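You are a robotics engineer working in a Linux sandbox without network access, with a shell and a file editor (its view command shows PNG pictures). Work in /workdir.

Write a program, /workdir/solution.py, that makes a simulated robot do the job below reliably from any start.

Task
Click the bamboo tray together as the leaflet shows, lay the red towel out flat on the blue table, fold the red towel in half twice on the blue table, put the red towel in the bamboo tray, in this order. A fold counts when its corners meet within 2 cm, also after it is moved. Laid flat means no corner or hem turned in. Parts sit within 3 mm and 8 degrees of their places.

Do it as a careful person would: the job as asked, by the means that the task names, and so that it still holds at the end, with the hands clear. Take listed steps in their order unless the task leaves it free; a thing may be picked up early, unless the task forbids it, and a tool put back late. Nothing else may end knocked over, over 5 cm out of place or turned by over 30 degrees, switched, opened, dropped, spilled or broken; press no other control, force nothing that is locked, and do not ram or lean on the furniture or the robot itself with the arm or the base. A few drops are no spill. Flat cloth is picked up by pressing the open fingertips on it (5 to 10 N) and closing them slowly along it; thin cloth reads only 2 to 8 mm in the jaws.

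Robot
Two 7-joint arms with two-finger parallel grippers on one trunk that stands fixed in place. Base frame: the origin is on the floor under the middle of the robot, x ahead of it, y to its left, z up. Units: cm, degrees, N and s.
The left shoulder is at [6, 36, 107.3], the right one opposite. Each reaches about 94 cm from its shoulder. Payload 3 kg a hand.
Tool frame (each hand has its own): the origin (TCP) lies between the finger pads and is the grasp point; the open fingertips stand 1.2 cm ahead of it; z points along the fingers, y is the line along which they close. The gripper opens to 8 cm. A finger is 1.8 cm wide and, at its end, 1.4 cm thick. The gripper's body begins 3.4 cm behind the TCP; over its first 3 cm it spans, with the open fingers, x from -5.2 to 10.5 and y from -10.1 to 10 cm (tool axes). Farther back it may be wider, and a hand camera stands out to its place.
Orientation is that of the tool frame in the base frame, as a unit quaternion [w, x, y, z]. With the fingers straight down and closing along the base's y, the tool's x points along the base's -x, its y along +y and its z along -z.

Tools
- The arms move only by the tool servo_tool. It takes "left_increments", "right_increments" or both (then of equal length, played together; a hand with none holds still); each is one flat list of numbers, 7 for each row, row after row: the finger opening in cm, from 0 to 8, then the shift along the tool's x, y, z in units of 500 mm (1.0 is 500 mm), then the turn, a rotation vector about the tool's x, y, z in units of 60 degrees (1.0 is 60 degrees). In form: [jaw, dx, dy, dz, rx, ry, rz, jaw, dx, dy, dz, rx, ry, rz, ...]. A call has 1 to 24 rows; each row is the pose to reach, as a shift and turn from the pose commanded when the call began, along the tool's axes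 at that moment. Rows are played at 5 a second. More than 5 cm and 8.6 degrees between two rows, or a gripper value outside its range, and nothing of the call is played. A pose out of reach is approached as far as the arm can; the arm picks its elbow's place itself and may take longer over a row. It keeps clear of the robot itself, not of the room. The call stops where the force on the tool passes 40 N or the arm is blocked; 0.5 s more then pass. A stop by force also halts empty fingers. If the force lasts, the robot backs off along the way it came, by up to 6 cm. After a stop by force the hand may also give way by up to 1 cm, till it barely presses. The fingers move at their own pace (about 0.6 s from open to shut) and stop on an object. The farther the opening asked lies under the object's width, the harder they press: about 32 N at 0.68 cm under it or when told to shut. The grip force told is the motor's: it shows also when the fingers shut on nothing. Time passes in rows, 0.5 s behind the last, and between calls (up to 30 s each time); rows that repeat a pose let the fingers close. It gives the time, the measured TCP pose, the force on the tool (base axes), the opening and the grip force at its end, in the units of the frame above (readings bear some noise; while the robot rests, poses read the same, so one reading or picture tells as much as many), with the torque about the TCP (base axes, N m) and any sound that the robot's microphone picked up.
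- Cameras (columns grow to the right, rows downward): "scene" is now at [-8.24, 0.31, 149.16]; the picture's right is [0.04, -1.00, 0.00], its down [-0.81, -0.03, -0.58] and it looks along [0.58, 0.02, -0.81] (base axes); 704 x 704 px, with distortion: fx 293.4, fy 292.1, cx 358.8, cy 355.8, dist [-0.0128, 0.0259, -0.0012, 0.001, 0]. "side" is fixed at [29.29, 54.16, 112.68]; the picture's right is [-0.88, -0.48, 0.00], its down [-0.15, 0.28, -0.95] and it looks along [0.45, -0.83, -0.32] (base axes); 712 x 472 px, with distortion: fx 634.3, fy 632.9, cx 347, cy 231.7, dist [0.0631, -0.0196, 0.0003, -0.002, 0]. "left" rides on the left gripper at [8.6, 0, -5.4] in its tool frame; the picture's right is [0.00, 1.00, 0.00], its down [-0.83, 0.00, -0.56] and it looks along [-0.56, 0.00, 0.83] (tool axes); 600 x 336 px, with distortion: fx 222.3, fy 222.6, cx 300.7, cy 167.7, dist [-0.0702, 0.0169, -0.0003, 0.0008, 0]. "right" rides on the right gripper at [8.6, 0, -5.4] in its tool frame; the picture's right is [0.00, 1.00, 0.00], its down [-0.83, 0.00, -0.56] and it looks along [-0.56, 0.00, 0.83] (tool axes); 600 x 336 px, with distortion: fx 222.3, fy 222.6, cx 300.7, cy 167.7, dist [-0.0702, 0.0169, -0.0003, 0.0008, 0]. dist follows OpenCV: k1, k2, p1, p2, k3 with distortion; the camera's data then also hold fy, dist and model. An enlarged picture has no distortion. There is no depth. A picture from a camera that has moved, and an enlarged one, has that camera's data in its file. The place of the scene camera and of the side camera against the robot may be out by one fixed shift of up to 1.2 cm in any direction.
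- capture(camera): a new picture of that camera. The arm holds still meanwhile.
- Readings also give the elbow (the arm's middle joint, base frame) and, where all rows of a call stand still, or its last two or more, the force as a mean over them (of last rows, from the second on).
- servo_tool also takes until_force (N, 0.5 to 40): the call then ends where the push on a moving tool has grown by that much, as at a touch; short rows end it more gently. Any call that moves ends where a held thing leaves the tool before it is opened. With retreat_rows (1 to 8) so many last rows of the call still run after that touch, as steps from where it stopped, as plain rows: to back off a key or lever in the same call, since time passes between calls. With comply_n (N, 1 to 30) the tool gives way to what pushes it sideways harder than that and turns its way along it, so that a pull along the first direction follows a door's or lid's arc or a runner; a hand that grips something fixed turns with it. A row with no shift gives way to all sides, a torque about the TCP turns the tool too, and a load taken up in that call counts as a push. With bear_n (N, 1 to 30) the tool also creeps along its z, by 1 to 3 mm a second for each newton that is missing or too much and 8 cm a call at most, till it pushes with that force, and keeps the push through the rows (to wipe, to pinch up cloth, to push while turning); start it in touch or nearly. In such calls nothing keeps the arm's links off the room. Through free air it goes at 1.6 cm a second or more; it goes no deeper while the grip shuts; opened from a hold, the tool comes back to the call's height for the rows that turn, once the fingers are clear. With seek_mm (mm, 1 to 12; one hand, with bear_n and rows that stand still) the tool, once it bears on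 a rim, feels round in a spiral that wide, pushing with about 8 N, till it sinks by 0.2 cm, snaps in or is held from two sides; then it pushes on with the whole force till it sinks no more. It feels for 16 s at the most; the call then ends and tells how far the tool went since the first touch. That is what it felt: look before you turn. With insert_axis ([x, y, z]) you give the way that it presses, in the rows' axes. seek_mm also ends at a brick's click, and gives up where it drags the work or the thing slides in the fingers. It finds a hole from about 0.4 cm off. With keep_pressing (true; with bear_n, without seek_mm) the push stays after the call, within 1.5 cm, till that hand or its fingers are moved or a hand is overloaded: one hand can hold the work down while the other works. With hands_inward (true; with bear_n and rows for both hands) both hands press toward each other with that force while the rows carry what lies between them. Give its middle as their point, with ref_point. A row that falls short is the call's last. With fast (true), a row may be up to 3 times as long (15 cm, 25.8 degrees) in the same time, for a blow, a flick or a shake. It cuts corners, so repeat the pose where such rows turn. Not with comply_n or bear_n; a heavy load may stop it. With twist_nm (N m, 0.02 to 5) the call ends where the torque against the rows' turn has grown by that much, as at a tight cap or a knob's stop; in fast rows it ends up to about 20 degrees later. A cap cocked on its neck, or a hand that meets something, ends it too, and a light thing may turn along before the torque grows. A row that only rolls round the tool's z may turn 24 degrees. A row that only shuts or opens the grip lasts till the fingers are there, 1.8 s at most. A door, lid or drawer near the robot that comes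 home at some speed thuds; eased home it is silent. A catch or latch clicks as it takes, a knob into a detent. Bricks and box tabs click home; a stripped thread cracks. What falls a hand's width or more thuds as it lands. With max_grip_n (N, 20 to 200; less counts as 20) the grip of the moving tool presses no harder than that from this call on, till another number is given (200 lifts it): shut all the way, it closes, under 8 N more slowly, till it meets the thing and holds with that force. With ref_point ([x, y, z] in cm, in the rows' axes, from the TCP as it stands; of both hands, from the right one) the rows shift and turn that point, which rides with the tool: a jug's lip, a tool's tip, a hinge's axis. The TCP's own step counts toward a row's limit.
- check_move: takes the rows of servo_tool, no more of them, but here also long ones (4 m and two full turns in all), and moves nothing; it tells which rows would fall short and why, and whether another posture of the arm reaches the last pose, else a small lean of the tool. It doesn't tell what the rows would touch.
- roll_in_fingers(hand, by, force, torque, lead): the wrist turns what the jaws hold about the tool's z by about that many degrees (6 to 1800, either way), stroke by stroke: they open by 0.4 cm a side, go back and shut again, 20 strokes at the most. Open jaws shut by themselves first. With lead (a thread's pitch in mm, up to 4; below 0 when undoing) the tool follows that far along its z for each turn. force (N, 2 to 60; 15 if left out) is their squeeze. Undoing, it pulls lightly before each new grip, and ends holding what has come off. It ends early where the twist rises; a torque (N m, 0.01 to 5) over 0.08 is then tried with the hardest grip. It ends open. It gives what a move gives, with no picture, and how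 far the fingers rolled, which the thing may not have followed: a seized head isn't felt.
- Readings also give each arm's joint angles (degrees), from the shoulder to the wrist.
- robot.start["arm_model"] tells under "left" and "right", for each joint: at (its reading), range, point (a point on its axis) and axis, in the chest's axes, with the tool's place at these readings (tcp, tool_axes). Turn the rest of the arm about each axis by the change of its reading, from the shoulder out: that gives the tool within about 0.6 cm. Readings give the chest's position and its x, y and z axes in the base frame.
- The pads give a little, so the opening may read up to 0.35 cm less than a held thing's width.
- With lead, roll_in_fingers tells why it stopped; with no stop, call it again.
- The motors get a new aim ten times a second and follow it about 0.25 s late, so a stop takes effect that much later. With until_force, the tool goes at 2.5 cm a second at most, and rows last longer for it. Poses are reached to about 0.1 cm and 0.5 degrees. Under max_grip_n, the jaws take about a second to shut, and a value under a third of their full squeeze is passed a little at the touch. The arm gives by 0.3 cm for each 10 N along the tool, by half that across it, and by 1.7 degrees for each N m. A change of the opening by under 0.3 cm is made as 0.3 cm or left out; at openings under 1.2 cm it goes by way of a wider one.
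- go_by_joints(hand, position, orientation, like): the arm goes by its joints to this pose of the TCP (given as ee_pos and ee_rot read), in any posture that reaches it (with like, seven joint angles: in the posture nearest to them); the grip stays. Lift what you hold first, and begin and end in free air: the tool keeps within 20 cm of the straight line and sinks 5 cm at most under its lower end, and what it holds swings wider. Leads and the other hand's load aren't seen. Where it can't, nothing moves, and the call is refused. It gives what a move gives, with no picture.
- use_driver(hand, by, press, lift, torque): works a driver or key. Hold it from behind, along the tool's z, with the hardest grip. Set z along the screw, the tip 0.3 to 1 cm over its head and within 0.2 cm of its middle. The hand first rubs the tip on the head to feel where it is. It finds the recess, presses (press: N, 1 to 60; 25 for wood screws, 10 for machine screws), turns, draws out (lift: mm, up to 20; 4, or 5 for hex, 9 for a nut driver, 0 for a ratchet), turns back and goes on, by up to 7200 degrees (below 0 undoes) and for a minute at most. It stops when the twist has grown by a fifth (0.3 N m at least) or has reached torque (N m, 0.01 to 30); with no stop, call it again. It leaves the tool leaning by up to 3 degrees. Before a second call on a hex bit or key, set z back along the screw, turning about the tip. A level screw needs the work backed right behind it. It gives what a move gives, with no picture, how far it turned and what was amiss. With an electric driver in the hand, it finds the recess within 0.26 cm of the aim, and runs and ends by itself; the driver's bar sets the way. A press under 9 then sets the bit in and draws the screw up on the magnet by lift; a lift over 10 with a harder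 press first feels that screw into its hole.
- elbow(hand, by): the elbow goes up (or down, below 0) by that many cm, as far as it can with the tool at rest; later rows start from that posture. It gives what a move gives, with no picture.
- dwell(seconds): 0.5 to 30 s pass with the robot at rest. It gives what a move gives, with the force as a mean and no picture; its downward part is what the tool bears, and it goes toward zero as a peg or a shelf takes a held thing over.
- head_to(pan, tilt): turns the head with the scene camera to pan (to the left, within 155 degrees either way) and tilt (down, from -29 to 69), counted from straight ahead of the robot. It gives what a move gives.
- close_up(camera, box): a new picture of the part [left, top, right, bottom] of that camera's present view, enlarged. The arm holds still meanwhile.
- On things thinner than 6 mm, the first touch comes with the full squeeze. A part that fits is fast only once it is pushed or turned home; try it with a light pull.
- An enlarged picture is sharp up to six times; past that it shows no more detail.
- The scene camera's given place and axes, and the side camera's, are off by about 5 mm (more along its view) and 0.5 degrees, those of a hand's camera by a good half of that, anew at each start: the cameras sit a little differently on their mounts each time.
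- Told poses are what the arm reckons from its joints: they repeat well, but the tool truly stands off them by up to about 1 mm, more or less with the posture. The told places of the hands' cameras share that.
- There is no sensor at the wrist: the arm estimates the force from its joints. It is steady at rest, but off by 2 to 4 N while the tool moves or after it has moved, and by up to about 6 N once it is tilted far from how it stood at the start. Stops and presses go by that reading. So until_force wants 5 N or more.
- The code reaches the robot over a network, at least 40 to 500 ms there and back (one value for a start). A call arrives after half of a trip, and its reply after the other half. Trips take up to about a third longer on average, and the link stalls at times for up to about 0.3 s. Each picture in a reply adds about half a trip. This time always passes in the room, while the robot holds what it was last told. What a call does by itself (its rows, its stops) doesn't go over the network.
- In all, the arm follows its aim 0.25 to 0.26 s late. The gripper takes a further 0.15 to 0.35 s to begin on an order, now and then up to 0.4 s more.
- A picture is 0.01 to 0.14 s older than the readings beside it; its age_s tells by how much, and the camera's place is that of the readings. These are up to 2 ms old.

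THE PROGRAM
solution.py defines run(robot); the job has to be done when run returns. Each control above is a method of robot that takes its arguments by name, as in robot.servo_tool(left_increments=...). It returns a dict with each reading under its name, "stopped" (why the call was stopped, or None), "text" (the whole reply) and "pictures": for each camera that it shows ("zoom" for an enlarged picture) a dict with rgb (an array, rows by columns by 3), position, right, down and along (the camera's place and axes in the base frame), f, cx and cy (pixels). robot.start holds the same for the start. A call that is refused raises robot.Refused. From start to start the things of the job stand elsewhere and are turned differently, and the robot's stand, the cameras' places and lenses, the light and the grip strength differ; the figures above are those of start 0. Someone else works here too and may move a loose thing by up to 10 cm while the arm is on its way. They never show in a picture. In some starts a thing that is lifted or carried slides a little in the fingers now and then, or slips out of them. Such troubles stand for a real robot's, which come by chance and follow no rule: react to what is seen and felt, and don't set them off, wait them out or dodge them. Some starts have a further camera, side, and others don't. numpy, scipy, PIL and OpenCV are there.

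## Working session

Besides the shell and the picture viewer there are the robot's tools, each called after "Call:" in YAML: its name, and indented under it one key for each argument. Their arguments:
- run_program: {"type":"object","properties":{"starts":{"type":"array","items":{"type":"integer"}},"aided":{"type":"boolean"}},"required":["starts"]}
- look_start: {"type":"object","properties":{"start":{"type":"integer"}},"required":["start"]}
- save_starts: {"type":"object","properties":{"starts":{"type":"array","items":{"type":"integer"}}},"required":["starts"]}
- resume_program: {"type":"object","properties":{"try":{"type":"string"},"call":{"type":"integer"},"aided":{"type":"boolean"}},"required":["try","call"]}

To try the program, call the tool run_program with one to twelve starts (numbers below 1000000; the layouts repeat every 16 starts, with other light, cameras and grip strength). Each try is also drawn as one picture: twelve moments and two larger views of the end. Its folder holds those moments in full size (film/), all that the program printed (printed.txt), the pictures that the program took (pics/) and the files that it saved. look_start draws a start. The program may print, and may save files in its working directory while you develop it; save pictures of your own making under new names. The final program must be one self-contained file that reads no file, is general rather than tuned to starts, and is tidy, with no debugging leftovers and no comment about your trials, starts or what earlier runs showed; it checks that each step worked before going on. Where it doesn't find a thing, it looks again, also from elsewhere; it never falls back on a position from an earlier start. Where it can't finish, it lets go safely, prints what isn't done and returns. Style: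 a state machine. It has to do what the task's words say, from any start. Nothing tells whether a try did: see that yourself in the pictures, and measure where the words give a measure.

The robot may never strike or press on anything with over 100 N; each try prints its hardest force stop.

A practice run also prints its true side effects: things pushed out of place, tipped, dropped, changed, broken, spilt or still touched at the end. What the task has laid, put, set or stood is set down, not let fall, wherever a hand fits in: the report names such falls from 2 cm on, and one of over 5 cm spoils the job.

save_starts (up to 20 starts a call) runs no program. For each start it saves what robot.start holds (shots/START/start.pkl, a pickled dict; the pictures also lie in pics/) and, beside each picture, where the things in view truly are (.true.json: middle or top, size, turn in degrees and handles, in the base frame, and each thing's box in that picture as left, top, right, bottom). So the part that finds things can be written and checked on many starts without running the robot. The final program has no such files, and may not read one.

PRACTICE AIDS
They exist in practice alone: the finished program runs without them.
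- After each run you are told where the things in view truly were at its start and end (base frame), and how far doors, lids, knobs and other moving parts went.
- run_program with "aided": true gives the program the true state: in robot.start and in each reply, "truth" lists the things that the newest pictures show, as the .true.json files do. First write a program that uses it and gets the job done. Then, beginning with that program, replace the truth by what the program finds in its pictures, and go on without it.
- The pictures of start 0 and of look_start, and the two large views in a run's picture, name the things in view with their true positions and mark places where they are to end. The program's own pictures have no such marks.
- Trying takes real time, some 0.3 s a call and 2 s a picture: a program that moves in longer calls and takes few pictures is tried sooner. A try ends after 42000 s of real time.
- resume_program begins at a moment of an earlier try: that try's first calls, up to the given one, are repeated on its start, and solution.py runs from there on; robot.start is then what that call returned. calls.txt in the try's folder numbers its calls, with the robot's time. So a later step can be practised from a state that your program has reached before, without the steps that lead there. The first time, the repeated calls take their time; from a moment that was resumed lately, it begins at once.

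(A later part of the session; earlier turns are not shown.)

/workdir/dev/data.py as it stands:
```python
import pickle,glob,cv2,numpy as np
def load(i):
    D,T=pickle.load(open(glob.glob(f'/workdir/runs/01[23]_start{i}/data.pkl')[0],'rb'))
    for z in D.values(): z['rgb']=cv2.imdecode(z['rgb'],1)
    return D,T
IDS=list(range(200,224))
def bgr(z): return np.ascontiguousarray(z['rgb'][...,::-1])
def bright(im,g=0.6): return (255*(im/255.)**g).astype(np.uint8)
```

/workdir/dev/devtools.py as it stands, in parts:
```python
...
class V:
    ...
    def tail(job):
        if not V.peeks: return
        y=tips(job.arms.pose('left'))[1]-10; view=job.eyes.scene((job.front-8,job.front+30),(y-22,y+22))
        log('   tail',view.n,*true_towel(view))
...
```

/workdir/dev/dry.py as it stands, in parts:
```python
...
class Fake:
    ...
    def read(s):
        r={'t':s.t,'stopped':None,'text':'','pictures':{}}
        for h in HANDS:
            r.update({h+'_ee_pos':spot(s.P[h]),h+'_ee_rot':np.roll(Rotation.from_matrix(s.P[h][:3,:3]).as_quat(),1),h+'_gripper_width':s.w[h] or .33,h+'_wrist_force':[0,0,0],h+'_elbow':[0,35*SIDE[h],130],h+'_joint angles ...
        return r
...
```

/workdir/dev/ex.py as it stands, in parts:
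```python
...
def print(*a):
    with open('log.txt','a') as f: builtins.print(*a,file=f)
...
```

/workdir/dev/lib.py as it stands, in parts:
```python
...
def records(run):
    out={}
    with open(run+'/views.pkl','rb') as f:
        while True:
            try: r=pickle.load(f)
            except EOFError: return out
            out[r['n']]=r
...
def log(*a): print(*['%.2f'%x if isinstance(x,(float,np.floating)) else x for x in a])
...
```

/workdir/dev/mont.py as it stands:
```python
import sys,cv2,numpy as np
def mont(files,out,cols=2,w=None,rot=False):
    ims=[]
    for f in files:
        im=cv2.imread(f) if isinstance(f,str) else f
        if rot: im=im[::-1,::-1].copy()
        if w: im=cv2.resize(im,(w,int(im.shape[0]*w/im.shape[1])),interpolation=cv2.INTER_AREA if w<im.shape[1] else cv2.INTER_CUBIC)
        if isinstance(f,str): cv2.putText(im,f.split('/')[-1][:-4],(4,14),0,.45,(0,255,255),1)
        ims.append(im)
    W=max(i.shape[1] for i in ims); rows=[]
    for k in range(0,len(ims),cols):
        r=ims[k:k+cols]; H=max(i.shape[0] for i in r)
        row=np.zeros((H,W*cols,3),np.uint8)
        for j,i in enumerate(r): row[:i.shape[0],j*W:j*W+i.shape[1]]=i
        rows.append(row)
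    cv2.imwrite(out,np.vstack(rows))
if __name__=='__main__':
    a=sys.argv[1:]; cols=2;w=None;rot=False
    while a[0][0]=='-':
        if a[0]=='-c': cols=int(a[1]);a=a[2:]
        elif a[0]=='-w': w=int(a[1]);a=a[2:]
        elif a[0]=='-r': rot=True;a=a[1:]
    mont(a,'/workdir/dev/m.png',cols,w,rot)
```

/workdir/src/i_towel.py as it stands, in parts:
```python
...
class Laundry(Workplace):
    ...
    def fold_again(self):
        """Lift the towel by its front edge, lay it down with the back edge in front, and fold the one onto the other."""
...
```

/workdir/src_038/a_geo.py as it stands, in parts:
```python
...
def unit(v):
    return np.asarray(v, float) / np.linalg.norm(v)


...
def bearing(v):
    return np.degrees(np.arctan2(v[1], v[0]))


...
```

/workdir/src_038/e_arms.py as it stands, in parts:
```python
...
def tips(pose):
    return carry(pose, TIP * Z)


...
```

```bash
cd /workdir/dev; cat lib.py | head -40; cat > g2.py <<'E'
"""g2.py RUN..: sources of the fold-2 gap"""
from lib import *
import re
rows=[]
for r_ in sys.argv[1:]:
  back={'038':0.15,'039':-0.75}.get(r_,-0.3)
  for run in sorted(glob.glob(f'/workdir/runs/{r_}_start*')):
    R=records(run); L=open(run+'/log.txt').read()
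    def C(n):
        t=[t for t in R[n]['truth'] if t['name']=='red towel']; return np.array(t[0]['own_corners'])
    for m in re.finditer(r'  towel (\d+)[^\n]*\n[^\n]*\n[^\n]*front edge \[([^\]]*)\] \[([^\]]*)\] depth \[([^\]]*)\] front (\S+)\n[^\n]*== fold_again.*?  out (\d+) .*?  out (\d+) \S+ \[([^\]]*)\] tail \[([^\]]*)\] \[([^\]]*)\].*?  towel (\d+)',L,re.S):
        f=lambda s:np.array(s.split(),float)
        c0,co,c2,ce=C(int(m[1])),C(int(m[6])),C(int(m[7])),C(int(m[11])); front=float(m[5])
        held=[k for k in range(4) if co[k,2]>80]; tail=[k for k in range(4) if k not in held]
        if len(held)!=2: continue
        # pairs: outer = top layer of fold 1
        mate={0:1,1:0,2:3,3:2}
        tail.sort(key=lambda k:-c0[k,2]); held=[mate[k] for k in tail]
        tp=tips(R[int(m[6])]['pose']['left']); ax=-R[int(m[6])]['pose']['left'][:3,2]
        taken=[(co[k]-tp)@ax for k in held]
        over=[front-c0[k,0]+max(0,74.1-c0[k,2])*0.4 for k in held]
        seen=front-f(m[2])[0]; dep=f(m[4])
        ts=f(m[9])[0]
        gap=[ce[h,0]-ce[t,0] for h,t in zip(held,tail)]
        row=[front,seen,dep[0]-35.4,dep[1]-35.4,c0[tail[0],0]-c0[tail[1],0],*over,*taken,*(c2[k,0]-ts for k in tail),ce[tail[0],0]-c2[tail[0],0],*(ts+2.5+back-ce[k,0] for k in held),gap[0]-back,gap[1]-back]
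        rows.append(row); print(run[14:17],run[23:],held[0],' '.join('%5.1f'%v for v in row))
print('            front  seen depL  depR  offs ovOut ovIn  tkOut tkIn tailO tailI slide landO landI gapO gapI (back=0)')
np.save('g2.npy',rows)
E
python3 g2.py 038 039
```

```text
import glob,sys,os
sys.path.insert(0,'/workdir/dev')
for _f in sorted(glob.glob('/workdir/src/[a-y]_*.py')): exec(compile(open(_f).read(),_f,'exec'))
from data import *
from mont import mont
def thing(T,name): return [t for t in T if t['name']==name and ('centre' in t or name=='blue table')]
NAMES={'board':'back board','block':'name block','rail':'black side rail'}
np.set_printoptions(precision=2,suppress=True,linewidth=200)
def draw(v,items,k=1,g=0.7):
    im=cv2.resize(bright(v.rgb[...,::-1],g),None,fx=k,fy=k,interpolation=cv2.INTER_CUBIC)
    for sh,pose in items:
        _,uv,_,w=v.outline(sh,pose)
        for p,ww in zip(uv,w): cv2.circle(im,tuple(np.round(((p+.5)*k-.5)*16).astype(int)),12,(0,255,0) if ww>.9 else (0,200,255),-1,cv2.LINE_AA,4)
    return im
def crop(v,im,pt,r,k=1):
    c=v.project(np.array(pt,float))*k; s=r*v.scale(np.array(pt,float))*k
    return cv2.getRectSubPix(im,(int(2*s),int(2*s)),tuple(map(float,c)))
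import pickle
def lastrun(start=None):
    return sorted(glob.glob('/workdir/runs/*_start%s'%('*' if start is None else start)))[-1]
def records(run):
    out={}
    with open(run+'/views.pkl','rb') as f:
        while True:
            try: r=pickle.load(f)
            except EOFError: return out
            out[r['n']]=r
def view_of(r,error=None):
    z=dict(r['pic']); z['rgb']=cv2.imdecode(z['rgb'],1); v=View(z,r['error'] if error is None else error,r['tint']); v.truth=r['truth']; v.n=r['n']; return v
def log(*a): print(*['%.2f'%x if isinstance(x,(float,np.floating)) else x for x in a])
exec(open('/workdir/dev/devtools.py').read().split('DEVNAMES')[0].join(['','']) if 0 else 'DEVNAMES'+open('/workdir/dev/devtools.py').read().split('DEVNAMES',1)[1])
def held_records(run):
    H={}
    with open(run+'/held.pkl','rb') as f:
        while True:
            try: h=pickle.load(f); H[h[0]]=h
            except EOFError: return H
class FakeArms:
    def __init__(s,r): s.r=r
    def pose(s,h): return s.r['pose'][h]
038 352 3  45.1   2.0   1.0   1.2   0.6   1.3   2.1   2.1   2.4   0.7   0.8  -0.2   2.5   3.1  -0.5  -1.1
038 353 3  30.5   1.9   0.9   1.1   0.5   1.5   2.4   2.6   2.7   0.1   0.1   0.0   2.9   3.4  -0.6  -1.1
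038 355 3  40.1   2.0   0.6   0.7   0.1   1.3   1.7   2.0   2.1   0.7   0.6   0.1   2.5   2.5  -0.8  -0.7
038 356 1  35.4   1.7   1.0   1.4   0.8   1.1   1.7   1.8   2.0   0.2   0.6  -0.5   1.9   2.5   0.9  -0.0
038 358 1  40.5   1.5   1.3   1.5   0.9   0.8   1.8   1.6   2.0  -0.1   0.2  -0.5   1.4   2.4   1.6   0.3
038 359 1  35.1   2.4   1.3   1.2   1.0   0.9   1.9   1.8   2.2   0.4   0.9  -0.6   1.3   2.3   1.4  -0.1
038 361 1  40.4   1.6   1.2   1.6   1.0   0.9   1.9   1.7   2.0  -0.0   0.4  -0.4   1.4   2.4   1.6   0.2
038 362 1  40.5   1.6   1.5   1.3   1.0   1.1   2.1   1.9   2.4  -0.4   0.1  -0.5   1.9   2.6   1.4   0.3
038 363 1  40.5   1.9   1.5   1.4   0.9   1.2   2.2   1.9   2.3   0.0   0.3  -1.2   2.1   3.0   1.5   0.3
038 365 1  40.4   1.9   1.6   2.3   1.2   0.9   2.0   1.4   2.1  -0.2   0.6  -0.2   1.3   2.6   1.6  -0.3
038 366 3  45.2   2.1   1.1   1.2   0.8   1.4   2.1   2.3   2.6   0.6   0.8  -0.2   2.4   3.1  -0.4  -1.3
038 367 1  40.4   1.5   1.1   1.3   1.3   1.0   2.0   1.9   2.3  -0.2   0.5  -0.5   1.7   2.6   1.5  -0.1
039 369 3  30.2   2.0   0.9   1.1   0.6   1.4   2.2   2.5   2.8   0.6   0.6  -0.1   2.9   3.3  -0.9  -1.3
039 372 1  35.5   1.5   1.2   1.3   1.2   1.2   2.0   2.0   2.3  -0.1   0.3  -1.0   2.4   2.7   1.2   0.6
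039 373 3  35.5   1.9   1.0   1.0   0.7   1.7   2.6   2.5   2.8   0.1   0.4  -0.4   2.9   3.4  -0.1  -0.8
039 374 1  41.0   1.2   1.3   1.5   0.7   1.4   1.8   2.1   2.2  -0.8  -0.5  -0.6   2.4   2.8   1.5   0.8
039 375 1  35.6   1.7   1.9   1.4   1.3   0.9   2.2   1.8   2.4  -0.5   0.2  -0.1   1.7   2.8   1.4  -0.4
039 376 3  35.4   1.9   0.9   0.7   0.7   1.8   2.8   2.5   2.8   0.2   0.3  -0.4   2.9   3.5  -0.2  -0.9
039 377 1  40.4   1.9   2.1   1.2   2.1   0.4   2.1   1.1   2.3  -0.3   1.1  -0.6   6.8   5.8  -3.5  -3.9
039 379 1  40.3   1.7   1.5   1.4   1.1   0.6   1.8   1.4   2.0  -0.2   0.6  -0.2   1.1   2.3   1.9  -0.1
039 380 3  40.3   2.1   1.1   1.4   0.8   1.5   2.6   2.3   2.8   0.4   0.6  -0.2   2.6   3.4  -0.2  -1.2
039 381 1  40.5   1.6   1.5   1.9   1.0   0.8   1.8   1.7   2.2  -0.2   0.3  -0.3   1.3   2.4   1.6   0.1
039 383 1  40.2   1.8   1.2   1.3   1.4   0.9   1.9   1.8   2.1   0.1   0.8  -0.7   1.5   2.4   1.6   0.1
            front  seen depL  depR  offs ovOut ovIn  tkOut tkIn tailO tailI slide landO landI gapO gapI (back=0)
```

```bash
cd /workdir; sed -n '130,150p' runs/039_start376/log.txt | cut -c1-330; echo; sed -n '/== stow/,$p' runs/039_start373/log.txt | cut -c1-400 | tail -14
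```

```text
 354.5      ! joints [] [] [('left', [34.94, 49.96, 108.01], [-13, -43, -11, 155, -8, 68, -18]), ('right', [34.98, -49.97, 108.02], [-26, -42, 0, 155, 0, 67, -26])]
 354.5   towel 40 1.03 [49.73 35.17 49.24 35.06] [2.81 1.25 1.5  3.69] 1.08
 354.5    seen [37.9  42.25 48.9  -6.25 83.15  1.75 72.15 49.75] true [48.4, -6.7, 74.1, 82.9, 1.6, 74.1, 71.5, 50.3, 74.1, 36.9, 42.0, 74.1] 74.20 1.00
 354.5 == drag 4 0
 354.5    option 0.65 Hold([45.54 18.49 74.7 ] way 103 span 44.7 (90, 90) lean [-0. -0. -0. -0.])
 363.0     down [(np.float64(0.15), np.float64(13.6)), (np.float64(0.2), np.float64(4.9))] 
 364.4      ! {} ['stopped in row 4 (left hand): the force on the tool passed its limit at 59 N (the readings are from after the '] [('left', array([ 3.81, 12.81])), ('right', array([11.35, 13.04]))] [('left', [40.56, 40.29, 75.41], [-6, 19, 0, 161, 1, 0, 5]), ('right', [50.47, -3.31, 75.43], [12, 37, 22, 122, -31, 26, 45])]
 364.4     bore [(array([40.56, 40.29, 74.21]), np.float64(3.5), 1.31), (array([50.46, -3.31, 74.23]), np.float64(0.5), 1.31)]
 369.8   towel 41 1.03 [49.73 35.17 49.24 35.06] [3.   1.19 1.44 3.38] 1.07
 369.8    seen [37.9  42.25 48.9  -6.25 83.15  1.75 72.15 49.75] true [48.4, -6.7, 74.1, 82.9, 1.6, 74.1, 71.4, 50.3, 74.1, 36.8, 42.0, 74.1] 74.20 1.00
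 369.8 == drag 4 0
 369.8    option 0.65 Hold([45.54 18.49 74.7 ] way 103 span 44.7 (90, 90) lean [-0. -0. -0. -0.])
 378.5     down [(np.float64(0.22), np.float64(1.9)), (np.float64(0.18), np.float64(6.4))] 
 382.7      ! {} ['stopped in row 16 (left hand): the force on the tool passed its limit at 60 N (the readings are from after the'] [] 
 382.7     bore [(array([40.55, 36.48, 74.19]), np.float64(5.4), 1.31), (array([40.55, -8.69, 74.27]), np.float64(1.5), 1.31)]
 386.6   towel 42 1.02 [49.25 35.5  49.77 34.51] [3.81 0.94 1.81 2.31] 0.83
 386.6    seen [ 37.9   38.5   38.15 -10.75  73.65 -10.25  72.4   39.5 ] true [37.9, -11.4, 74.1, 73.4, -10.5, 74.1, 72.3, 39.5, 74.1, 36.8, 38.3, 74.1] 74.20 1.00
 386.6   slack [-0.35 -0.37 -0.39 -0.37 -0.62 -0.61] 0 1
 386.6 == fold 4 0
 386.6   crease Hold([56.02 14.16 74.95] way 1 span 31.3 (180, 180) lean [-19.  -0. -19.  -0.]) bow 0.50
 390.4      ! joints [] [] [('left', [67.94, 36.09, 100.0], [-2, 16, 2, 108, -1, 56, 0]), ('right', [35.05, -49.98, 108.06], [-18, -43, -7, 155, -5, 67, -21])]

 536.5      ! {} ["right hand out of reach, approached as far as the arm can: row 7 (row 7: the arm would meet the robot's body; "] [('left', array([3.05, 0.38])), ('right', array([4.73, 0.23]))] [('left', [42.23, -18.03, 86.12], [72, 31, -16, 112, -8, 28, -25]), ('right', [41.98, -38.65, 84.44], [106, -5, -128, 165, -62, -4, -49])]
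 536.5 TROUBLE the hands do not get through with the towel
 536.5 == recover 4 2
 537.5      ! {} ["right hand out of reach, approached as far as the arm can: row 1 (row 1: the arm can't take that pose from thi"] [('left', array([6.04, 0.  ])), ('right', array([7.98, 0.  ]))] [('left', [42.21, -17.96, 88.08], [73, 29, -16, 113, -8, 30, -25]), ('right', [41.98, -38.66, 84.46], [106, -5, -128, 165, -62, -4, -49])]
 539.2      ! {'fast': True} ["right hand out of reach, approached as far as the arm can: row 1 (row 1: the arm can't take that pose from thi"] [('left', array([70.2 , 92.13])), ('right', array([27.05, 90.14]))] [('left', [42.22, -18.0, 92.12], [73, 25, -16, 112, -9, 34, -25]), ('right', [41.99, -38.65, 84.46], [106, -5, -127, 165, -62, -4, -49])]
 544.3      ! {} ["right hand out of reach, approached as far as the arm can: row 1 (row 1: the arm can't take that pose from thi"] [('right', array([27.06, 90.14]))] [('right', [41.99, -38.62, 84.46], [106, -5, -127, 165, -62, -4, -49])]
 545.4      ! {} ["right hand out of reach, approached as far as the arm can: row 1 (row 1: the arm can't take that pose from thi"] [('right', array([17.54,  0.  ]))] [('right', [41.99, -38.62, 84.46], [106, -5, -127, 165, -62, -4, -49])]
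 548.9      ! joints [] [] [('left', [34.77, 50.05, 107.71], [22, -57, -41, 154, -34, 78, 5]), ('right', [34.98, -50.03, 108.05], [22, -56, -40, 153, -33, 78, 4])]
 550.0 == check_stowed 4 2
 550.0   towel 53 0.26 [23.5  17.27 24.3  18.5 ] [4.12 0.25 5.56 3.88] 0.94
 550.0    seen [ 39.97 -16.5   39.72 -40.    56.97 -40.75  58.47 -16.5 ] true [40.1, -16.1, 75.0, 41.1, -16.1, 74.8, 41.0, -16.2, 74.7, 40.8, -16.1, 75.2] 77.20 0.27 GAPS [1.0, 1.0, 0.2, 0.7, 0.5, 0.5]
 550.0   within 1.00
 550.0 FINAL 54 [ 50.05 -28.45  74.  ] [40.1, -16.1, 75.0, 41.1, -16.1, 74.8, 41.0, -16.2, 74.7, 40.8, -16.1, 75.2] 77.20 0.27 GAPS [1.0, 1.0, 0.2, 0.7, 0.5, 0.5]
 550.0 END real 2222.28 cpu 43.94
```

```bash
cd /workdir; sed -n '/CLOTH/,$p' runs/039_start378/log.txt | grep -v "joints\|option\|  down\|  bore\|aloft\|there" | cut -c1-210
```

```text
 317.8 CLOTH begins
 321.8   towel 34 0.24 [19.79 20.37 17.06 15.77] [ 5.38  0.75 13.69 15.  ] 0.68
 321.8    seen [56.83 20.25 55.58  0.5  75.83  2.75 72.58 19.5 ] true [54.6, 20.2, 76.2, 56.1, 0.4, 74.1, 75.0, 2.7, 74.5, 75.1, 16.8, 74.1] 80.20 0.23
 321.8 == spread 4 0
 326.4   from above [55.58 19.75 54.33  0.25 73.08  0.75 76.58 13.75] [ 2.88  0.62 16.69  1.81]
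 329.6   hold Hold([56.75  9.88 75.01] way 86 span 16.5 (0, 180) lean [  1.  20.  -1. -10.])
 350.9   pinch [('left', array([57.23, 18.16, 75.14]), 0.67, [-6, 34, 22]), ('right', array([56.18,  1.66, 75.13]), 0.26, [17, 42, 18])]
 361.2   stretched 28.34 0.67 0.26 
 361.2   hangs 36 [51.7, 18.7, 124.6, 52.0, -13.2, 117.1, 52.8, -5.4, 86.1, 55.6, 20.1, 95.8] 127.10 0.13
 361.2   length 35.00
 379.3   towel 37 0.71 [34.79 36.81 33.79 31.95] [2.19 5.12 0.75 3.56] 1.26
 379.3    seen [ 51.83  27.25  40.83  -5.75  76.33 -15.5   82.33  17.75] true [70.0, 18.9, 74.3, 70.1, -12.8, 74.3, 39.8, -5.4, 74.2, 51.9, 27.7, 74.1] 78.30 0.68
 379.3   front edge [51.83 27.25 74.  ] [40.83 -5.75 74.  ] depth None front 40.33
 379.3 == draw_to_edge 4 0
 396.6   towel 38 0.69 [33.76 36.5  34.83 31.01] [5.62 2.19 1.94 1.06] 0.88
 396.6    seen [ 39.33  19.25  38.58 -14.5   75.08 -14.5   70.33  20.  ] true [59.2, 17.7, 74.3, 68.5, -13.1, 74.3, 39.1, -14.7, 71.4, 38.5, 20.3, 73.5] 78.10 0.65
 396.6   front edge [38.38 20.48 74.  ] [ 37.49 -15.    74.  ] depth None front 40.33
 396.6 == lay_out 4 0
 413.4   clamped [(0.2, array([1.6, 0.2, 4.3])), (0.23, array([ 2.5, -1.5,  1.4]))] [40.42 18.12 74.67]
 419.5   lay Hold([59.63 -9.5  75.2 ] way 0 span 30.9 (0, 180) lean [-28.  -0. -20.  -0.]) [-0. -1. -0.]
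 450.5   towel 39 0.94 [45.78 34.27 48.75 35.79] [1.81 0.06 0.12 2.  ] 1.68
 450.5    seen [ 41.58  35.    43.33 -10.75  77.58 -12.    77.33  36.75] true [76.5, 36.5, 74.8, 41.3, 34.9, 74.3, 43.1, -9.2, 74.6, 76.0, -12.8, 75.3] 76.90 0.93
 450.5   slack [ 3.83  3.62  0.15  0.6  -0.11 -0.9 ] 0 1
 450.5 == smooth 4 0
 466.6   towel 40 0.93 [44.76 34.54 48.5  35.81] [0.12 0.56 1.06 2.25] 1.53
 466.6    seen [ 41.33  34.5   42.08 -10.25  76.58 -12.    77.08  36.5 ] true [76.4, 36.2, 74.7, 41.1, 34.5, 74.3, 42.2, -8.0, 74.7, 75.3, -12.9, 74.9] 77.20 0.93
 466.6   slack [ 3.89  3.9   0.64  0.32  0.15 -0.69] 1 2
 466.6 == smooth 4 0
 481.0   towel 41 0.93 [45.   34.29 48.76 35.56] [0.19 0.44 1.12 1.62] 1.47
 481.0    seen [ 41.58  34.75  42.08 -10.25  76.33 -12.    77.08  36.75] true [76.3, 36.4, 74.8, 41.3, 34.6, 74.3, 42.2, -7.8, 74.7, 75.2, -12.8, 74.7] 76.60 0.93
 481.0   slack [ 3.89  3.15  0.14  0.37  0.65 -0.64] 2 3
 481.0 == spread 4 0
 481.0   hold Hold([59.58 31.26 75.01] way 3 span 29.6 (0, 180) lean [  0.   0. -20.  -1.])
 504.2   pinch [('left', array([74.25, 32.05, 74.78]), 0.29, [-15, 52, 21]), ('right', array([44.8 , 30.41, 75.03]), 0.26, [40, 66, 33])]
 510.9   hangs 42 [50.4, 19.3, 123.4, 50.5, -15.2, 120.8, 52.7, -18.8, 82.0, 51.1, 15.8, 80.1] 125.70 0.09
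 510.9   length 43.50
 535.4   towel 43 0.83 [34.76 39.28 36.01 39.35] [0.5  1.81 0.31 3.75] 0.79
 535.4    seen [ 40.83  16.75  41.58 -18.    80.83 -16.5   80.08  19.5 ] true [72.4, 19.7, 74.9, 70.7, -15.1, 74.3, 41.3, -18.1, 74.1, 39.8, 16.7, 74.1] 76.00 0.82
 535.4   front edge [40.83 16.75 74.  ] [ 41.58 -18.    74.  ] depth None front 40.33
 535.4 == draw_to_edge 4 0
 549.9   towel 44 0.82 [33.51 38.5  35.27 40.81] [5.44 5.38 0.56 0.69] 0.97
 549.9    seen [ 38.58  16.    39.58 -17.5   78.08 -17.    79.33  18.25] true [70.2, 19.2, 74.9, 67.7, -15.6, 74.3, 39.5, -17.8, 72.3, 38.2, 16.8, 72.3] 76.00 0.79
 549.9   front edge [37.63 17.38 74.  ] [ 38.24 -18.2   74.  ] depth None front 40.33
 549.9 == lay_out 4 0
 568.9   clamped [(0.2, array([-0.4, -1.1,  1.8])), (0.26, array([ 1.9,  0.4, -0.2]))] [40.45 15.05 74.66]
 575.0   lay Hold([59.63 -9.5  75.2 ] way 0 span 31.0 (0, 180) lean [-28.  -0. -20.  -0.]) [-0. -1. -0.]
 606.6   towel 45 0.96 [47.01 35.51 47.76 35.5 ] [1.19 2.62 3.31 2.75] 1.79
 606.6    seen [ 43.58  33.5   42.83 -13.5   78.33 -14.5   79.08  33.25] true [78.5, 33.3, 74.5, 43.5, 33.7, 74.3, 42.9, -14.3, 75.6, 74.8, -14.8, 77.5] 77.50 0.96
 606.6   slack [ 2.13  3.63  0.64 -0.38 -0.37 -0.61] 0 1
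 606.6 == smooth 4 0
 622.1   towel 46 0.95 [45.27 35.42 48.27 35.25] [2.56 3.19 0.94 2.  ] 1.37
 622.1    seen [ 43.83  34.    42.58 -11.25  77.83 -14.75  79.08  33.5 ] true [78.5, 33.4, 74.4, 43.6, 33.8, 74.3, 42.9, -9.6, 75.1, 75.2, -15.2, 76.6] 76.60 0.95
 622.1   slack [ 3.86  3.37  0.37 -0.77  0.04 -0.62] 1 2
 622.1 == smooth 4 0
 636.5   towel 47 0.94 [45.28 35.9  48.01 35.  ] [0.   1.88 1.   3.  ] 1.43
 636.5    seen [ 43.83  34.    42.08 -11.25  77.83 -14.5   78.83  33.5 ] true [78.4, 33.3, 74.5, 43.6, 33.8, 74.3, 42.4, -8.2, 74.9, 74.9, -15.0, 76.8] 76.80 0.94
 636.5   slack [ 4.08  3.37  0.38 -1.02  0.05 -0.38] 2 3
 636.5 == spread 4 0
 636.5     check left hand would fall short: row 4, 5, 6, 7, 8 (row 4: the arm would meet the other arm; short by 2.1 cm and 40.0 degrees; another posture of the arm reaches the last pose)
 636.5   hold Hold([60.36 -8.39 75.01] way 175 span 29.9 (0, 180) lean [-20.   2. -10.   1.])
 657.5   pinch [('left', array([45.44, -6.98, 75.14]), 0.0, [47, 36, -2]), ('right', array([75.21, -9.76, 74.82]), 0.32, [10, 56, 14])]
 668.5   pinch [('left', array([46.62, -5.73, 75.09]), 0.0, [46, 36, -2])]
 683.3   pinch [('left', array([47.65, -4.38, 75.04]), 0.0, [45, 35, -4])]
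 684.9 TROUBLE the towel does not come up in the fingers
 684.9 == recover 4 0
 700.0 == clear_table 4 0
 700.0   tray in view 48 1.62 [ 0.12 -0.07 -0.09] err [ 0.14 -0.13 -0.07] yaw -0.3 tilt 0/0.0
 700.0   tray [ 54.85 -47.42  74.  ] -90.23 goal [ 54.83 -47.56  74.  ] True
 700.0   towel 49 0.89 [41.86 36.15 43.55 35.03] [0.75 0.81 9.38 3.19] 1.36
 700.0    seen [ 45.08  33.25  42.08  -8.5   78.08 -11.75  80.08  31.75] true [79.8, 31.6, 74.3, 44.8, 33.2, 74.3, 42.9, -5.6, 74.7, 74.1, -16.0, 74.1] 77.40 0.90
 700.0   slack [ 6.8   5.55  2.3  -0.02 -0.2  -0.44] 2 4
 700.0 == spread 4 0
 700.0     check left hand would fall short: row 4, 5, 6, 7, 8 (row 4: the arm would meet the other arm; short by 2.3 cm and 41.0 degrees; another posture of the arm reaches the last pose)
 700.0     check left hand would fall short: row 4, 5, 6, 7, 8 (row 4: the arm would meet the other arm; short by 4.7 cm and 61.0 degrees; another posture of the arm reaches the last pose)
 700.0   hold Hold([74.59 10.21 74.85] way 87 span 37.5 (0, 180) lean [  0.   0.  -0. -10.])
 725.3   pinch [('left', array([75.4 , 28.9 , 74.76]), 0.29, [-4, 52, 11]), ('right', array([73.72, -8.55, 74.85]), 0.23, [10, 56, 14])]
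 732.0   stretched 38.74 0.29 0.23 stopped in row 5 (right hand): the force on the tool changed by as much as was asked; the commanded pose now lies on the row's line, as far along as the tool got
 732.0   hangs 50 [54.0, 24.0, 122.2, 53.3, 23.8, 95.9, 52.0, -20.8, 93.3, 52.1, -22.4, 126.9] 126.90 0.10
 732.0   length 31.50
 749.9   towel 51 0.98 [48.31 34.5  47.51 33.02] [1.25 3.06 7.38 2.62] 0.73
 749.9    seen [ 46.08  25.25  43.58 -23.    78.08 -23.5   79.08  24.  ] true [79.8, 23.5, 74.1, 45.8, 25.3, 74.4, 43.3, -23.1, 74.5, 77.7, -24.3, 74.1] 75.50 0.96
 749.9   front edge [46.08 25.25 74.  ] [ 43.58 -23.    74.  ] depth None front 40.33
 749.9 == draw_to_edge 4 0
 766.0   towel 52 1.01 [47.   35.25 47.25 35.  ] [2.44 7.38 5.44 5.62] 0.51
 766.0    seen [ 38.08  25.    37.83 -22.    73.08 -22.5   73.08  24.75] true [73.3, 25.5, 74.1, 38.3, 25.5, 73.6, 38.7, -23.6, 73.0, 73.1, -22.9, 74.1] 75.10 0.97
 766.0   front edge [37.23 25.91 74.  ] [ 36.87 -23.52  74.  ] depth None front 40.33
 766.0 == draw_to_edge 4 0
 780.4   towel 53 0.92 [48.75 29.5  48.61 33.25] [0.31 0.94 3.56 4.88] 0.27
 780.4    seen [ 45.33  25.25  45.83 -23.5   75.33 -23.75  78.58  24.75] true [79.5, 24.1, 74.1, 45.1, 25.2, 74.3, 45.6, -23.5, 74.2, 75.2, -24.2, 74.1] 77.20 0.92
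 780.4   front edge [45.33 25.25 74.  ] [ 45.83 -23.5   74.  ] depth None front 40.33
 780.4 == draw_to_edge 4 0
 795.9   towel 54 1.00 [47.   35.26 48.   35.  ] [2.19 6.44 3.75 2.25] 0.60
 795.9    seen [ 38.33  25.    37.83 -22.    73.08 -22.75  73.33  25.25] true [73.4, 25.4, 74.1, 38.4, 25.3, 73.6, 38.7, -23.5, 72.9, 73.0, -23.1, 74.1] 75.00 0.97
 795.9   front edge [37.33 25.75 74.  ] [ 36.83 -23.31  74.  ] depth None front 40.33
 795.9 == draw_to_edge 4 0
 807.4 CAPPED
 807.4 END real 3775.55 cpu 43.11
```

```bash
cd /workdir; awk '$1>=413 && $1<=482' runs/039_start378/log.txt | cut -c1-330 | grep -v "seen\|slack"; cd dev; cat flat.py | head -20; python3 flat.py 039 378:39,40,41,45,46,47
```

```text
 413.4   clamped [(0.2, array([1.6, 0.2, 4.3])), (0.23, array([ 2.5, -1.5,  1.4]))] [40.42 18.12 74.67]
 419.5   aloft [5, 13, 15, 76, -3, 92, -71] [-8, 16, 36, 74, -10, 90, -63]
 419.5   lay Hold([59.63 -9.5  75.2 ] way 0 span 30.9 (0, 180) lean [-28.  -0. -20.  -0.]) [-0. -1. -0.]
 426.1   there ([22.68, 38.89, 135.19], [-18, 17, 16, 76, -5, 74, -182]) ([21.69, -16.71, 128.38], [41, 37, 32, 74, 4, 11, 52])
 450.5      ! joints [] [] [('left', [34.99, 50.01, 108.03], [-19, -42, -6, 155, -5, 67, -22]), ('right', [34.97, -49.97, 107.94], [-26, -42, 0, 156, 0, 67, -26])]
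 450.5   towel 39 0.94 [45.78 34.27 48.75 35.79] [1.81 0.06 0.12 2.  ] 1.68
 450.5 == smooth 4 0
 450.5    option -7.16 Hold([44.92 12.25 74.7 ] way 92 span 43.1 (0, 180) lean [-0.  0.  0. -0.])
 458.6     down [(np.float64(0.24), np.float64(16.5)), (np.float64(0.3), np.float64(6.9))] 
 461.0     bore [(array([44.02, 35.89, 74.23]), np.float64(9.1), 1.3), (array([ 45.83, -11.44,  74.27]), np.float64(6.0), 1.36)]
 466.6   towel 40 0.93 [44.76 34.54 48.5  35.81] [0.12 0.56 1.06 2.25] 1.53
 466.6 == smooth 4 0
 466.6    option -7.29 Hold([59.27 12.5  74.7 ] way 90 span 43.0 (0, 180) lean [-0.  0.  0. -0.])
 474.2     down [(np.float64(0.26), np.float64(8.1)), (np.float64(0.29), np.float64(6.1))] 
 476.7     bore [(array([59.21, 36.15, 74.24]), np.float64(5.6), 1.28), (array([ 59.31, -11.25,  74.23]), np.float64(2.9), 1.33)]
 481.0   towel 41 0.93 [45.   34.29 48.76 35.56] [0.19 0.44 1.12 1.62] 1.47
 481.0 == spread 4 0
 481.0    option -10.91 Hold([59.58 31.26 75.01] way 3 span 29.6 (0, 180) lean [  0.   0. -20.  -1.])
 481.0   hold Hold([59.58 31.26 75.01] way 3 span 29.6 (0, 180) lean [  0.   0. -20.  -1.])
"""flat.py RUN start:n,n ... : rectified scene views of the towel (x up, y left), hand views as they are"""
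from lib import *
a=sys.argv[2:]; w=460;c=4
if '-w' in a: k=a.index('-w'); w=int(a[k+1]); del a[k:k+2]
if '-c' in a: k=a.index('-c'); c=int(a[k+1]); del a[k:k+2]
ims=[]
for x in a:
    s,x=x.split(':'); R=records(f'/workdir/runs/{sys.argv[1]}_start{s}')
    for n in x.split(','):
        r=R[int(n)]; im=bright(cv2.imdecode(r['pic']['rgb'],1)[...,::-1],.7).copy()
        t=[t for t in r['truth'] if t['name']=='red towel']
        if r['camera']=='scene' and t and t[0]['top_z']<90 and abs(r['pose']['left'][1,3]-50)<2:
            v=view_of(r); C=np.array(t[0]['own_corners']); m=(C.max(0)+C.min(0))/2 if np.ptp(C,axis=0).max()>8 else np.array(t[0]['centre'])
            P=grid(m[0]+np.linspace(23,-23,414),m[1]+np.linspace(31,-31,558),[74.2]).reshape(414,558,3)
            im=cv2.remap(im,v.project(P).astype(np.float32),None,cv2.INTER_CUBIC)
            for k,q in enumerate(C): cv2.putText(im,str(k),(int((m[1]+31-q[1])*9)-4,int((m[0]+23-q[0])*9)+4),0,.45,(0,255,0),1)
        elif r['camera']=='scene': im=im[int(im.shape[0]*.2):int(im.shape[0]*.94)]
        cv2.putText(im,f'{s}:{n}',(4,18),0,.6,(0,255,255),2); ims.append(im)
mont(ims,'/workdir/dev/m.png',c,w)
```

View /workdir/dev/m.png

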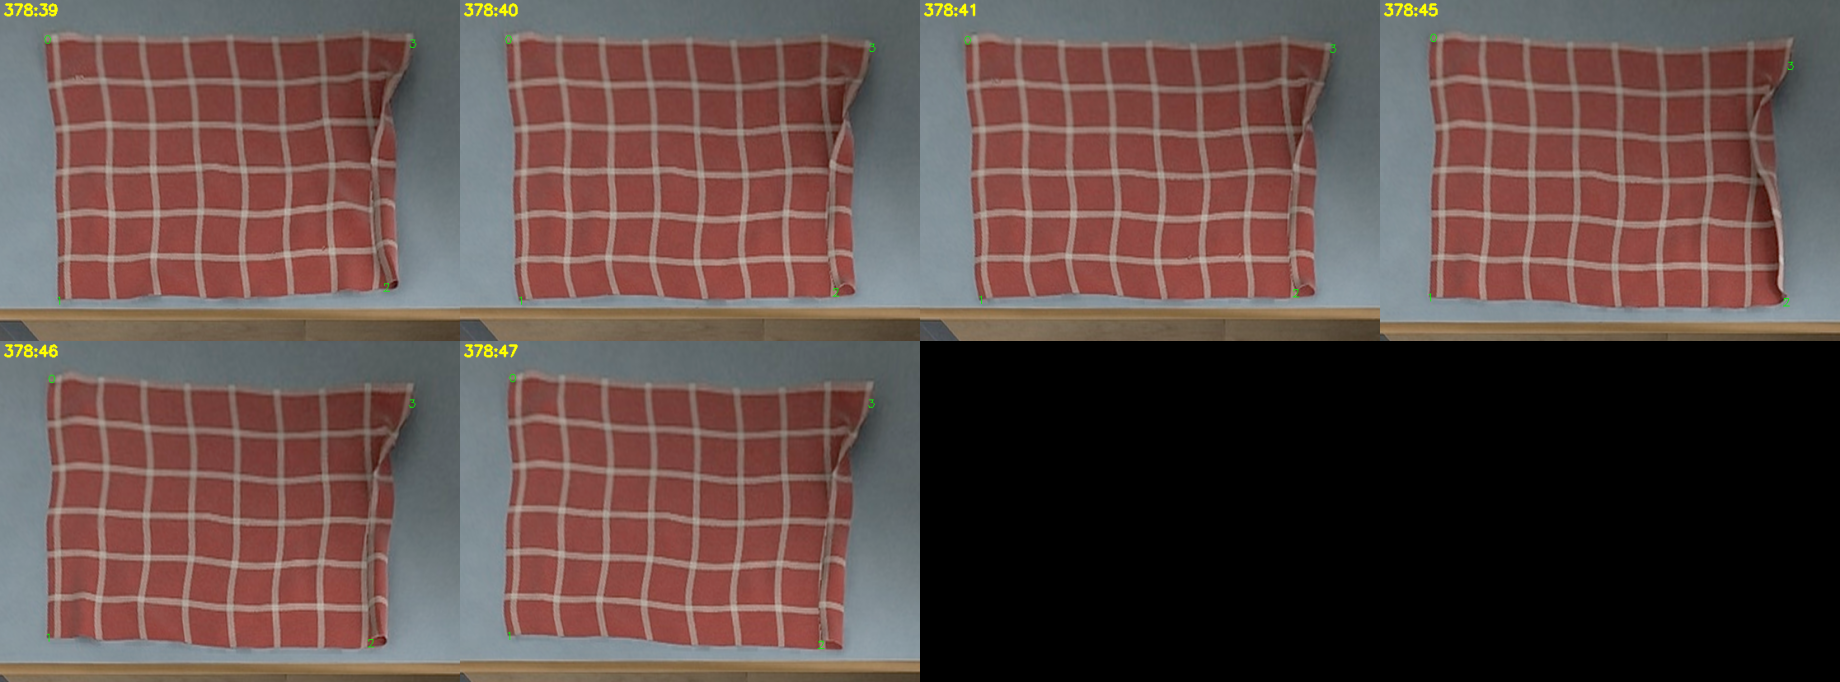

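```bash
cd /workdir/dev; cat > g3.py <<'E'
"""g3.py RUN..: sources of the fold-1 offset"""
from lib import *
import re
rows=[]
for r_ in sys.argv[1:]:
  for run in sorted(glob.glob(f'/workdir/runs/{r_}_start*')):
    R=records(run); L=open(run+'/log.txt').read()
    def C(n):
        t=[t for t in R[n]['truth'] if t['name']=='red towel']; return np.array(t[0]['own_corners'])
    for m in re.finditer(r'== fold 4 0\n[^\n]*bow (\S+)\n.*?pinch \[\(.left., array\(\[([^\]]*)\]\), ([\d.]+).*?array\(\[([^\]]*)\]\), ([\d.]+).*?  towel (\d+) (\S+)',L,re.S):
        if float(m[7])>0.7: continue
        n0=int(re.findall(r'  towel (\d+)',L[:m.start()])[-1]); a,b=C(n0),C(int(m[6]))
        f=lambda s:np.array(s.split(','),float); l,r=f(m[2]),f(m[4])
        mate={0:3,3:0,1:2,2:1}
        bot=sorted(sorted(range(4),key=lambda k:-a[k,1])[:2],key=lambda k:a[k,0]); top=[mate[k] for k in bot]
        e0,e1=(a[bot[0]]+a[top[0]])/2,(a[bot[1]]+a[top[1]])/2
        way=unit(e1-e0); nrm=np.cross(Z,way)
        length=(a[bot[0]]+a[bot[1]]-a[top[0]]-a[top[1]])
        row=[bearing(way),bearing(length)-90-bearing(way),(r-e0)@nrm,(l-e0)@nrm,bearing(l-r)-bearing(way),float(m[1]),float(m[3]),float(m[5]),*(b[top[0]]-b[bot[0]])[:2],*(b[top[1]]-b[bot[1]])[:2],bearing(b[top[1]]-b[top[0]])-bearing(b[bot[1]]-b[bot[0]])]
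        rows.append(row); print(run[14:17],run[23:],bot[0],' '.join('%5.2f'%v for v in row))
print('            way  shear offR  offL  ang   bow   wL    wR    fx    fy    bx    by   rot')
A=np.array(rows); print('mean     ',' '.join('%5.2f'%v for v in A.mean(0)))
for name,y in (('x',(A[:,8]+A[:,10])/2),('rot',A[:,12])):
    Xm=np.c_[np.ones(len(A)),A[:,4],A[:,1],A[:,5]]; c=np.linalg.lstsq(Xm,y,rcond=None)[0]; print(name,'const,ang,shear,bow',c,'res',np.std(y-Xm@c),'sd',y.std())
E
python3 g3.py 035 038 039
```

```text
035 322 3  0.00 -0.17  0.02  0.09  0.13  0.56  0.27  0.27 -0.70 -0.30 -0.60  0.30  0.97
035 324 1 -1.56 -0.36  0.25  0.42  0.31 -0.52  0.26  0.28 -0.80 -0.40 -1.00  0.10  0.81
035 327 1 -0.33 -0.31 -0.02  0.02  0.07 -0.56  0.27  0.24 -0.90 -0.30 -0.60  0.00  0.50
035 329 2 -1.14  0.91 -0.14  0.13  0.51 -0.75  0.28  0.28  1.00  0.00  1.00 -0.80 -1.31
035 330 0 -0.08  0.14 -0.02 -0.13 -0.21  0.69  0.25  0.23  0.90 -0.10  0.80 -1.00 -1.47
035 331 1  0.16 -1.04  0.34  0.29 -0.09 -0.69  0.27  0.30 -1.20 -0.60 -1.10 -0.30  0.49
035 333 1 -3.54 -0.30 -0.05  0.18  0.42 -0.62  0.22  0.26 -0.90 -0.70 -1.10 -0.20  0.82
035 335 2 -1.22  1.16  0.19  0.09 -0.18 -0.50  0.23  0.23  0.80 -0.20  1.30 -0.70 -0.81
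035 340 1 -0.82  0.01 -0.03  0.35  0.69 -0.44  0.25  0.28 -0.90 -0.60 -0.80  0.20  1.31
035 351 2 -1.23  0.77 -0.20  0.03  0.42 -0.81  0.24  0.26  0.30  0.30  0.60 -0.10 -0.64
038 352 3 -3.08 -0.02 -0.00  0.04  0.08  0.61  0.27  0.27 -0.70 -0.30 -0.70  0.30  0.97
038 353 3 -9.57 -0.14  0.32  0.11 -0.39  0.54  0.24  0.24 -0.80 -0.40 -0.60  0.30  1.14
038 355 3 12.35  1.66  0.14  0.07 -0.13  0.19  0.22  0.24 -0.30 -0.60 -0.10  0.10  1.13
038 356 1 -0.41 -0.28  0.09  0.10  0.02 -0.31  0.25  0.25 -0.70 -0.60 -0.90  0.00  0.98
038 358 1  0.00 -0.69 -0.15 -0.05  0.19 -0.38  0.24  0.22 -1.00 -0.60 -1.00 -0.20  0.65
038 359 1 -0.16 -0.77  0.20  0.22  0.04 -0.56  0.26  0.28 -1.20 -0.50 -1.10  0.00  0.82
038 361 1 -1.40 -0.58  0.03  0.08  0.08 -0.37  0.28  0.28 -0.90 -0.70 -1.30  0.30  1.63
038 362 1 -0.49 -0.26  0.03  0.10  0.14 -0.56  0.27  0.27 -0.90 -0.70 -1.10  0.30  1.63
038 363 1 -0.98 -0.24 -0.16  0.07  0.43 -0.31  0.25  0.25 -0.90 -0.60 -0.90 -0.20  0.65
038 365 1 -0.50 -0.43 -0.10  0.00  0.18 -0.31  0.23  0.25 -1.00 -0.50 -1.40  0.10  0.97
038 366 3 -0.97 -0.18 -0.04 -0.01  0.06  0.51  0.26  0.26 -0.70 -0.40 -0.90  0.40  1.29
038 367 1 -0.16 -0.59  0.09  0.34  0.46 -0.50  0.27  0.28 -1.00 -1.00 -1.40 -0.30  1.15
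039 369 3 -9.63 -0.14  0.04  0.15  0.22  0.63  0.24  0.25 -0.70 -0.40 -0.60  0.30  1.13
039 372 1 -0.33 -0.54  0.10  0.28  0.33 -0.44  0.27  0.26 -0.80 -1.00 -1.20 -0.30  1.14
039 373 3 -0.16 -0.18  0.09 -0.02 -0.20  0.56  0.24  0.29 -0.80 -0.30 -0.70  0.30  0.97
039 374 1 -1.48 -0.34  0.28  0.17 -0.21 -0.40  0.27  0.27 -0.70 -0.80 -1.20  0.20  1.63
039 375 1 -4.91 -0.45 -0.08  0.13  0.40 -0.41  0.24  0.24 -1.10 -0.60 -1.40  0.60  1.94
039 376 3  1.69 -0.43  0.29  0.09 -0.36  0.50  0.29  0.23 -0.80 -0.20 -0.70  0.40  0.97
039 377 1  0.58  0.00 -0.06  0.16  0.41 -0.50  0.22  0.22 -1.60 -1.10 -2.40  0.40  2.48
039 377 1 -0.17  0.05  0.06  0.02 -0.06 -0.69  0.26  0.26 -0.50 -1.00 -0.70 -0.50  0.82
039 379 1 -0.58 -0.35 -0.17  0.14  0.58 -0.31  0.25  0.23 -1.00 -0.50 -1.10  0.30  1.30
039 380 3 18.08 -0.26 -0.30  0.08  0.69  0.65  0.28  0.24 -0.90 -0.40 -0.80  0.30  1.13
039 381 1 -0.49 -0.61 -0.03  0.20  0.42 -0.56  0.23  0.25 -1.00 -0.40 -1.00 -0.10  0.49
039 383 1 -0.91 -0.43 -0.15  0.29  0.80 -0.19  0.28  0.30 -0.80 -0.50 -1.50  0.20  1.14
            way  shear offR  offL  ang   bow   wL    wR    fx    fy    bx    by   rot
mean      -0.39 -0.16  0.03  0.13  0.18 -0.18  0.25  0.26 -0.68 -0.50 -0.77  0.02  0.85
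x const,ang,shear,bow [-0.53 -0.33  0.84 -0.01] res 0.42989634210948274 sd 0.6409133297051728
rot const,ang,shear,bow [ 0.73  0.33 -0.64  0.23] res 0.7228353880107476 sd 0.8125363167002281
```

```bash
cd /workdir; sed -n '/^class Outline/,$p' src/d_find.py; sed -n 1,100p src/c_view.py
```

```text
class Outline:
    """The towel as it shows from above: its area, its four outermost corners in turn and how it fills them."""

    def __init__(self, view, place, height=TOP, step=0.25):
        xs, ys = np.arange(place.front - 12, place.front + 72, step), np.arange(-85, 85, step)
        points = grid(xs, ys, [height]).reshape(len(xs), len(ys), 3)
        uv = view.project(points).astype(np.float32)
        red, blue = (cv2.remap(view.colour(name).astype(np.float32), uv, None, cv2.INTER_LINEAR) > 0.5
                     for name in ("towel", "table"))
        red = cv2.morphologyEx(red.astype(np.uint8), cv2.MORPH_OPEN, disc(1))
        hem = (cv2.dilate(red, disc(1.3 / step)) > 0) & ~blue & place.bare(points, 0.4)
        mask = cv2.morphologyEx(red | hem, cv2.MORPH_CLOSE, disc(0.8 / step))
        rims, _ = cv2.findContours(mask, cv2.RETR_EXTERNAL, cv2.CHAIN_APPROX_NONE)
        rim = max(rims, key=cv2.contourArea, default=None)
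        if rim is None or cv2.contourArea(rim) * step ** 2 < 60:
            raise Trouble("the towel is not in sight")
        self.cloth = points[cv2.drawContours(0 * mask, [rim], 0, 1, -1) > 0]
        self.rim = points[rim[:, 0, 1], rim[:, 0, 0]]
        self.area = len(self.cloth) * step ** 2
        self.corners = widest_four(self.rim[cv2.convexHull(rim, returnPoints=False)[:, 0]])
        self.sides = np.linalg.norm(np.roll(self.corners, -1, 0) - self.corners, axis=1)
        self.first = int(self.sides[1::2].sum() > self.sides[::2].sum())        # the first long side
        within = np.linalg.norm(self.cloth - self.corners[:, None], axis=2) < 7
        self.flaws = np.abs(within.sum(1) * step ** 2 - 43)
        self.dent = -Prism(self.corners - Z * 50, Z * 100).distance(self.rim).min()

    def square_corner(self, k):
        """A corner of an outline that lies square to the table, from the two edges that meet in it."""
        near = self.rim[np.linalg.norm(self.rim - self.corners[k], axis=1) < 6]
        outward = toward(135 + 90 * k).round() + Z
        return np.sort(near * outward, 0)[-len(near) // 3:].mean(0) * outward


# ---------------------------------------------------------------- pictures

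def ramp(value, zero, one):
    return np.clip((value - zero) / (one - zero), 0, 1)


def blur(image, sigma):
    return cv2.GaussianBlur(image, (0, 0), sigma)


def disc(radius):
    return cv2.getStructuringElement(cv2.MORPH_ELLIPSE, (2 * int(radius) + 1,) * 2)


def sample(image, uv):
    """The image at the nearest pixels; zero outside it."""
    u, v = np.rint(uv[..., 0]).astype(int), np.rint(uv[..., 1]).astype(int)
    inside = (u >= 0) & (u < image.shape[1]) & (v >= 0) & (v < image.shape[0])
    return image[v * inside, u * inside] * inside


class View:
    """An undistorted picture with its camera's pose and its colours, relative to the table's."""

    def __init__(self, picture, error, tint=None):
        self.rgb = np.asarray(picture["rgb"], np.float32)
        self.f, self.centre = picture["f"], np.array([picture["cx"], picture["cy"]])
        self.told = shift(*picture["position"])
        self.told[:3, :3] = Rotation.from_matrix(
            np.transpose([picture["right"], picture["down"], picture["along"]])).as_matrix()
        self.camera = self.told @ motion(error)
        self.grains, self.strokes = {}, None
        logs = np.log(blur(self.rgb, 1.0) + 2)
        self.light = logs.mean(2)
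        chroma = logs[..., :2] - logs[..., 1:]
        self.tint = self.table_tint(chroma) if tint is None else tint
        self.red, self.yellow = (chroma - self.tint).astype(np.float32).transpose(2, 0, 1)

    def table_tint(self, chroma):
        """The table is the bluest of the large surfaces in front of the robot."""
        uv = self.project(grid(np.arange(45, 95, 0.7), np.arange(-60, 50, 0.7), [TOP]))
        found = np.stack([sample(blur(chroma[..., k], 2), uv) for k in (0, 1)], 1)
        found = found[found.any(1)]
        order = np.argsort(found.sum(1))
        return np.median(found[order[len(order) // 10:len(order) // 3]], 0)

    def project(self, points, camera=None):
        local = carry(inverse(self.camera if camera is None else camera), points)
        return local[..., :2] / np.maximum(local[..., 2:], 0.1) * self.f + self.centre

    def scale(self, point):
        """Pixels for each cm at a point."""
        return self.f / np.linalg.norm(point - spot(self.camera))

    def colour(self, name, scale=8.0):
        """How well each pixel suits a material, from 0 to 1."""
        red, yellow = self.red, self.yellow
        if name == "table":
            return ramp(red + yellow, 0.34, 0.22)
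        if name == "paper":
            return ramp(red + yellow, 0.15, 0.3)
        if name == "towel":
            return ramp(red - yellow, 0.35, 0.55)
        if name == "tray":
            return ramp(yellow, 0.2, 0.33) * ramp(red - yellow, 0.15, 0.0)
        if name == "board":
            return ramp(yellow, 0.1, 0.22) * ramp(red - yellow, -0.14, -0.04) * ramp(red - yellow, 0.5, 0.3)
        around = np.ones((int(5.5 * scale),) * 2, np.uint8)
        dark = cv2.morphologyEx(self.light, cv2.MORPH_BLACKHAT, around)
        if name == "rail":
            return ramp(dark, 0.35, 0.7) * ramp(red + yellow, 0.75, 0.5)
        return ramp(dark, 0.1, 0.35) * ramp(red + yellow, 0.22, 0.08)

    def grain(self, sigma):
        """Sharp edges (not soft shadows) as complex numbers of twice their angle, about 1 in size."""
        if not self.grains:
            logs = np.log(self.rgb + 8)
            logs += 1.5 * (logs - logs.mean(2, keepdims=True))
            fine, soft = ((cv2.Sobel(image, -1, 1, 0) + 1j * cv2.Sobel(image, -1, 0, 1)) / 8
                          for image in (blur(logs, 1.0), blur(logs, 3.0)))
            size = np.sqrt((np.abs(fine) ** 2).mean(2))
            sharp = ramp(size - np.sqrt((np.abs(soft) ** 2).mean(2)) - np.median(size), 0, 0.015 + np.median(size))
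            self.grains[0] = sharp * (fine ** 2).mean(2) / (size ** 2 + 1e-9)
        sigma = round(2 * sigma) / 2
        if sigma not in self.grains:
            field = self.grains[0]
            self.grains[sigma] = (blur(field.real, sigma) + 1j * blur(field.imag, sigma)) * np.hypot(1, sigma / 2)
        return self.grains[sigma]

    def lettering(self):
        """Thin strokes that are much lighter than their surroundings and not red."""
        if self.strokes is None:
            lighter = cv2.morphologyEx(self.light, cv2.MORPH_TOPHAT, disc(4))
            thin = ramp(lighter, 0.15, 0.35) * ramp(blur(self.red + self.yellow, 3), 0.45, 0.3)
            self.strokes = ramp(blur(thin, 2), 0.05, 0.35)
        return self.strokes

    def outline(self, shape, pose, camera=None, hidden_by=()):
```

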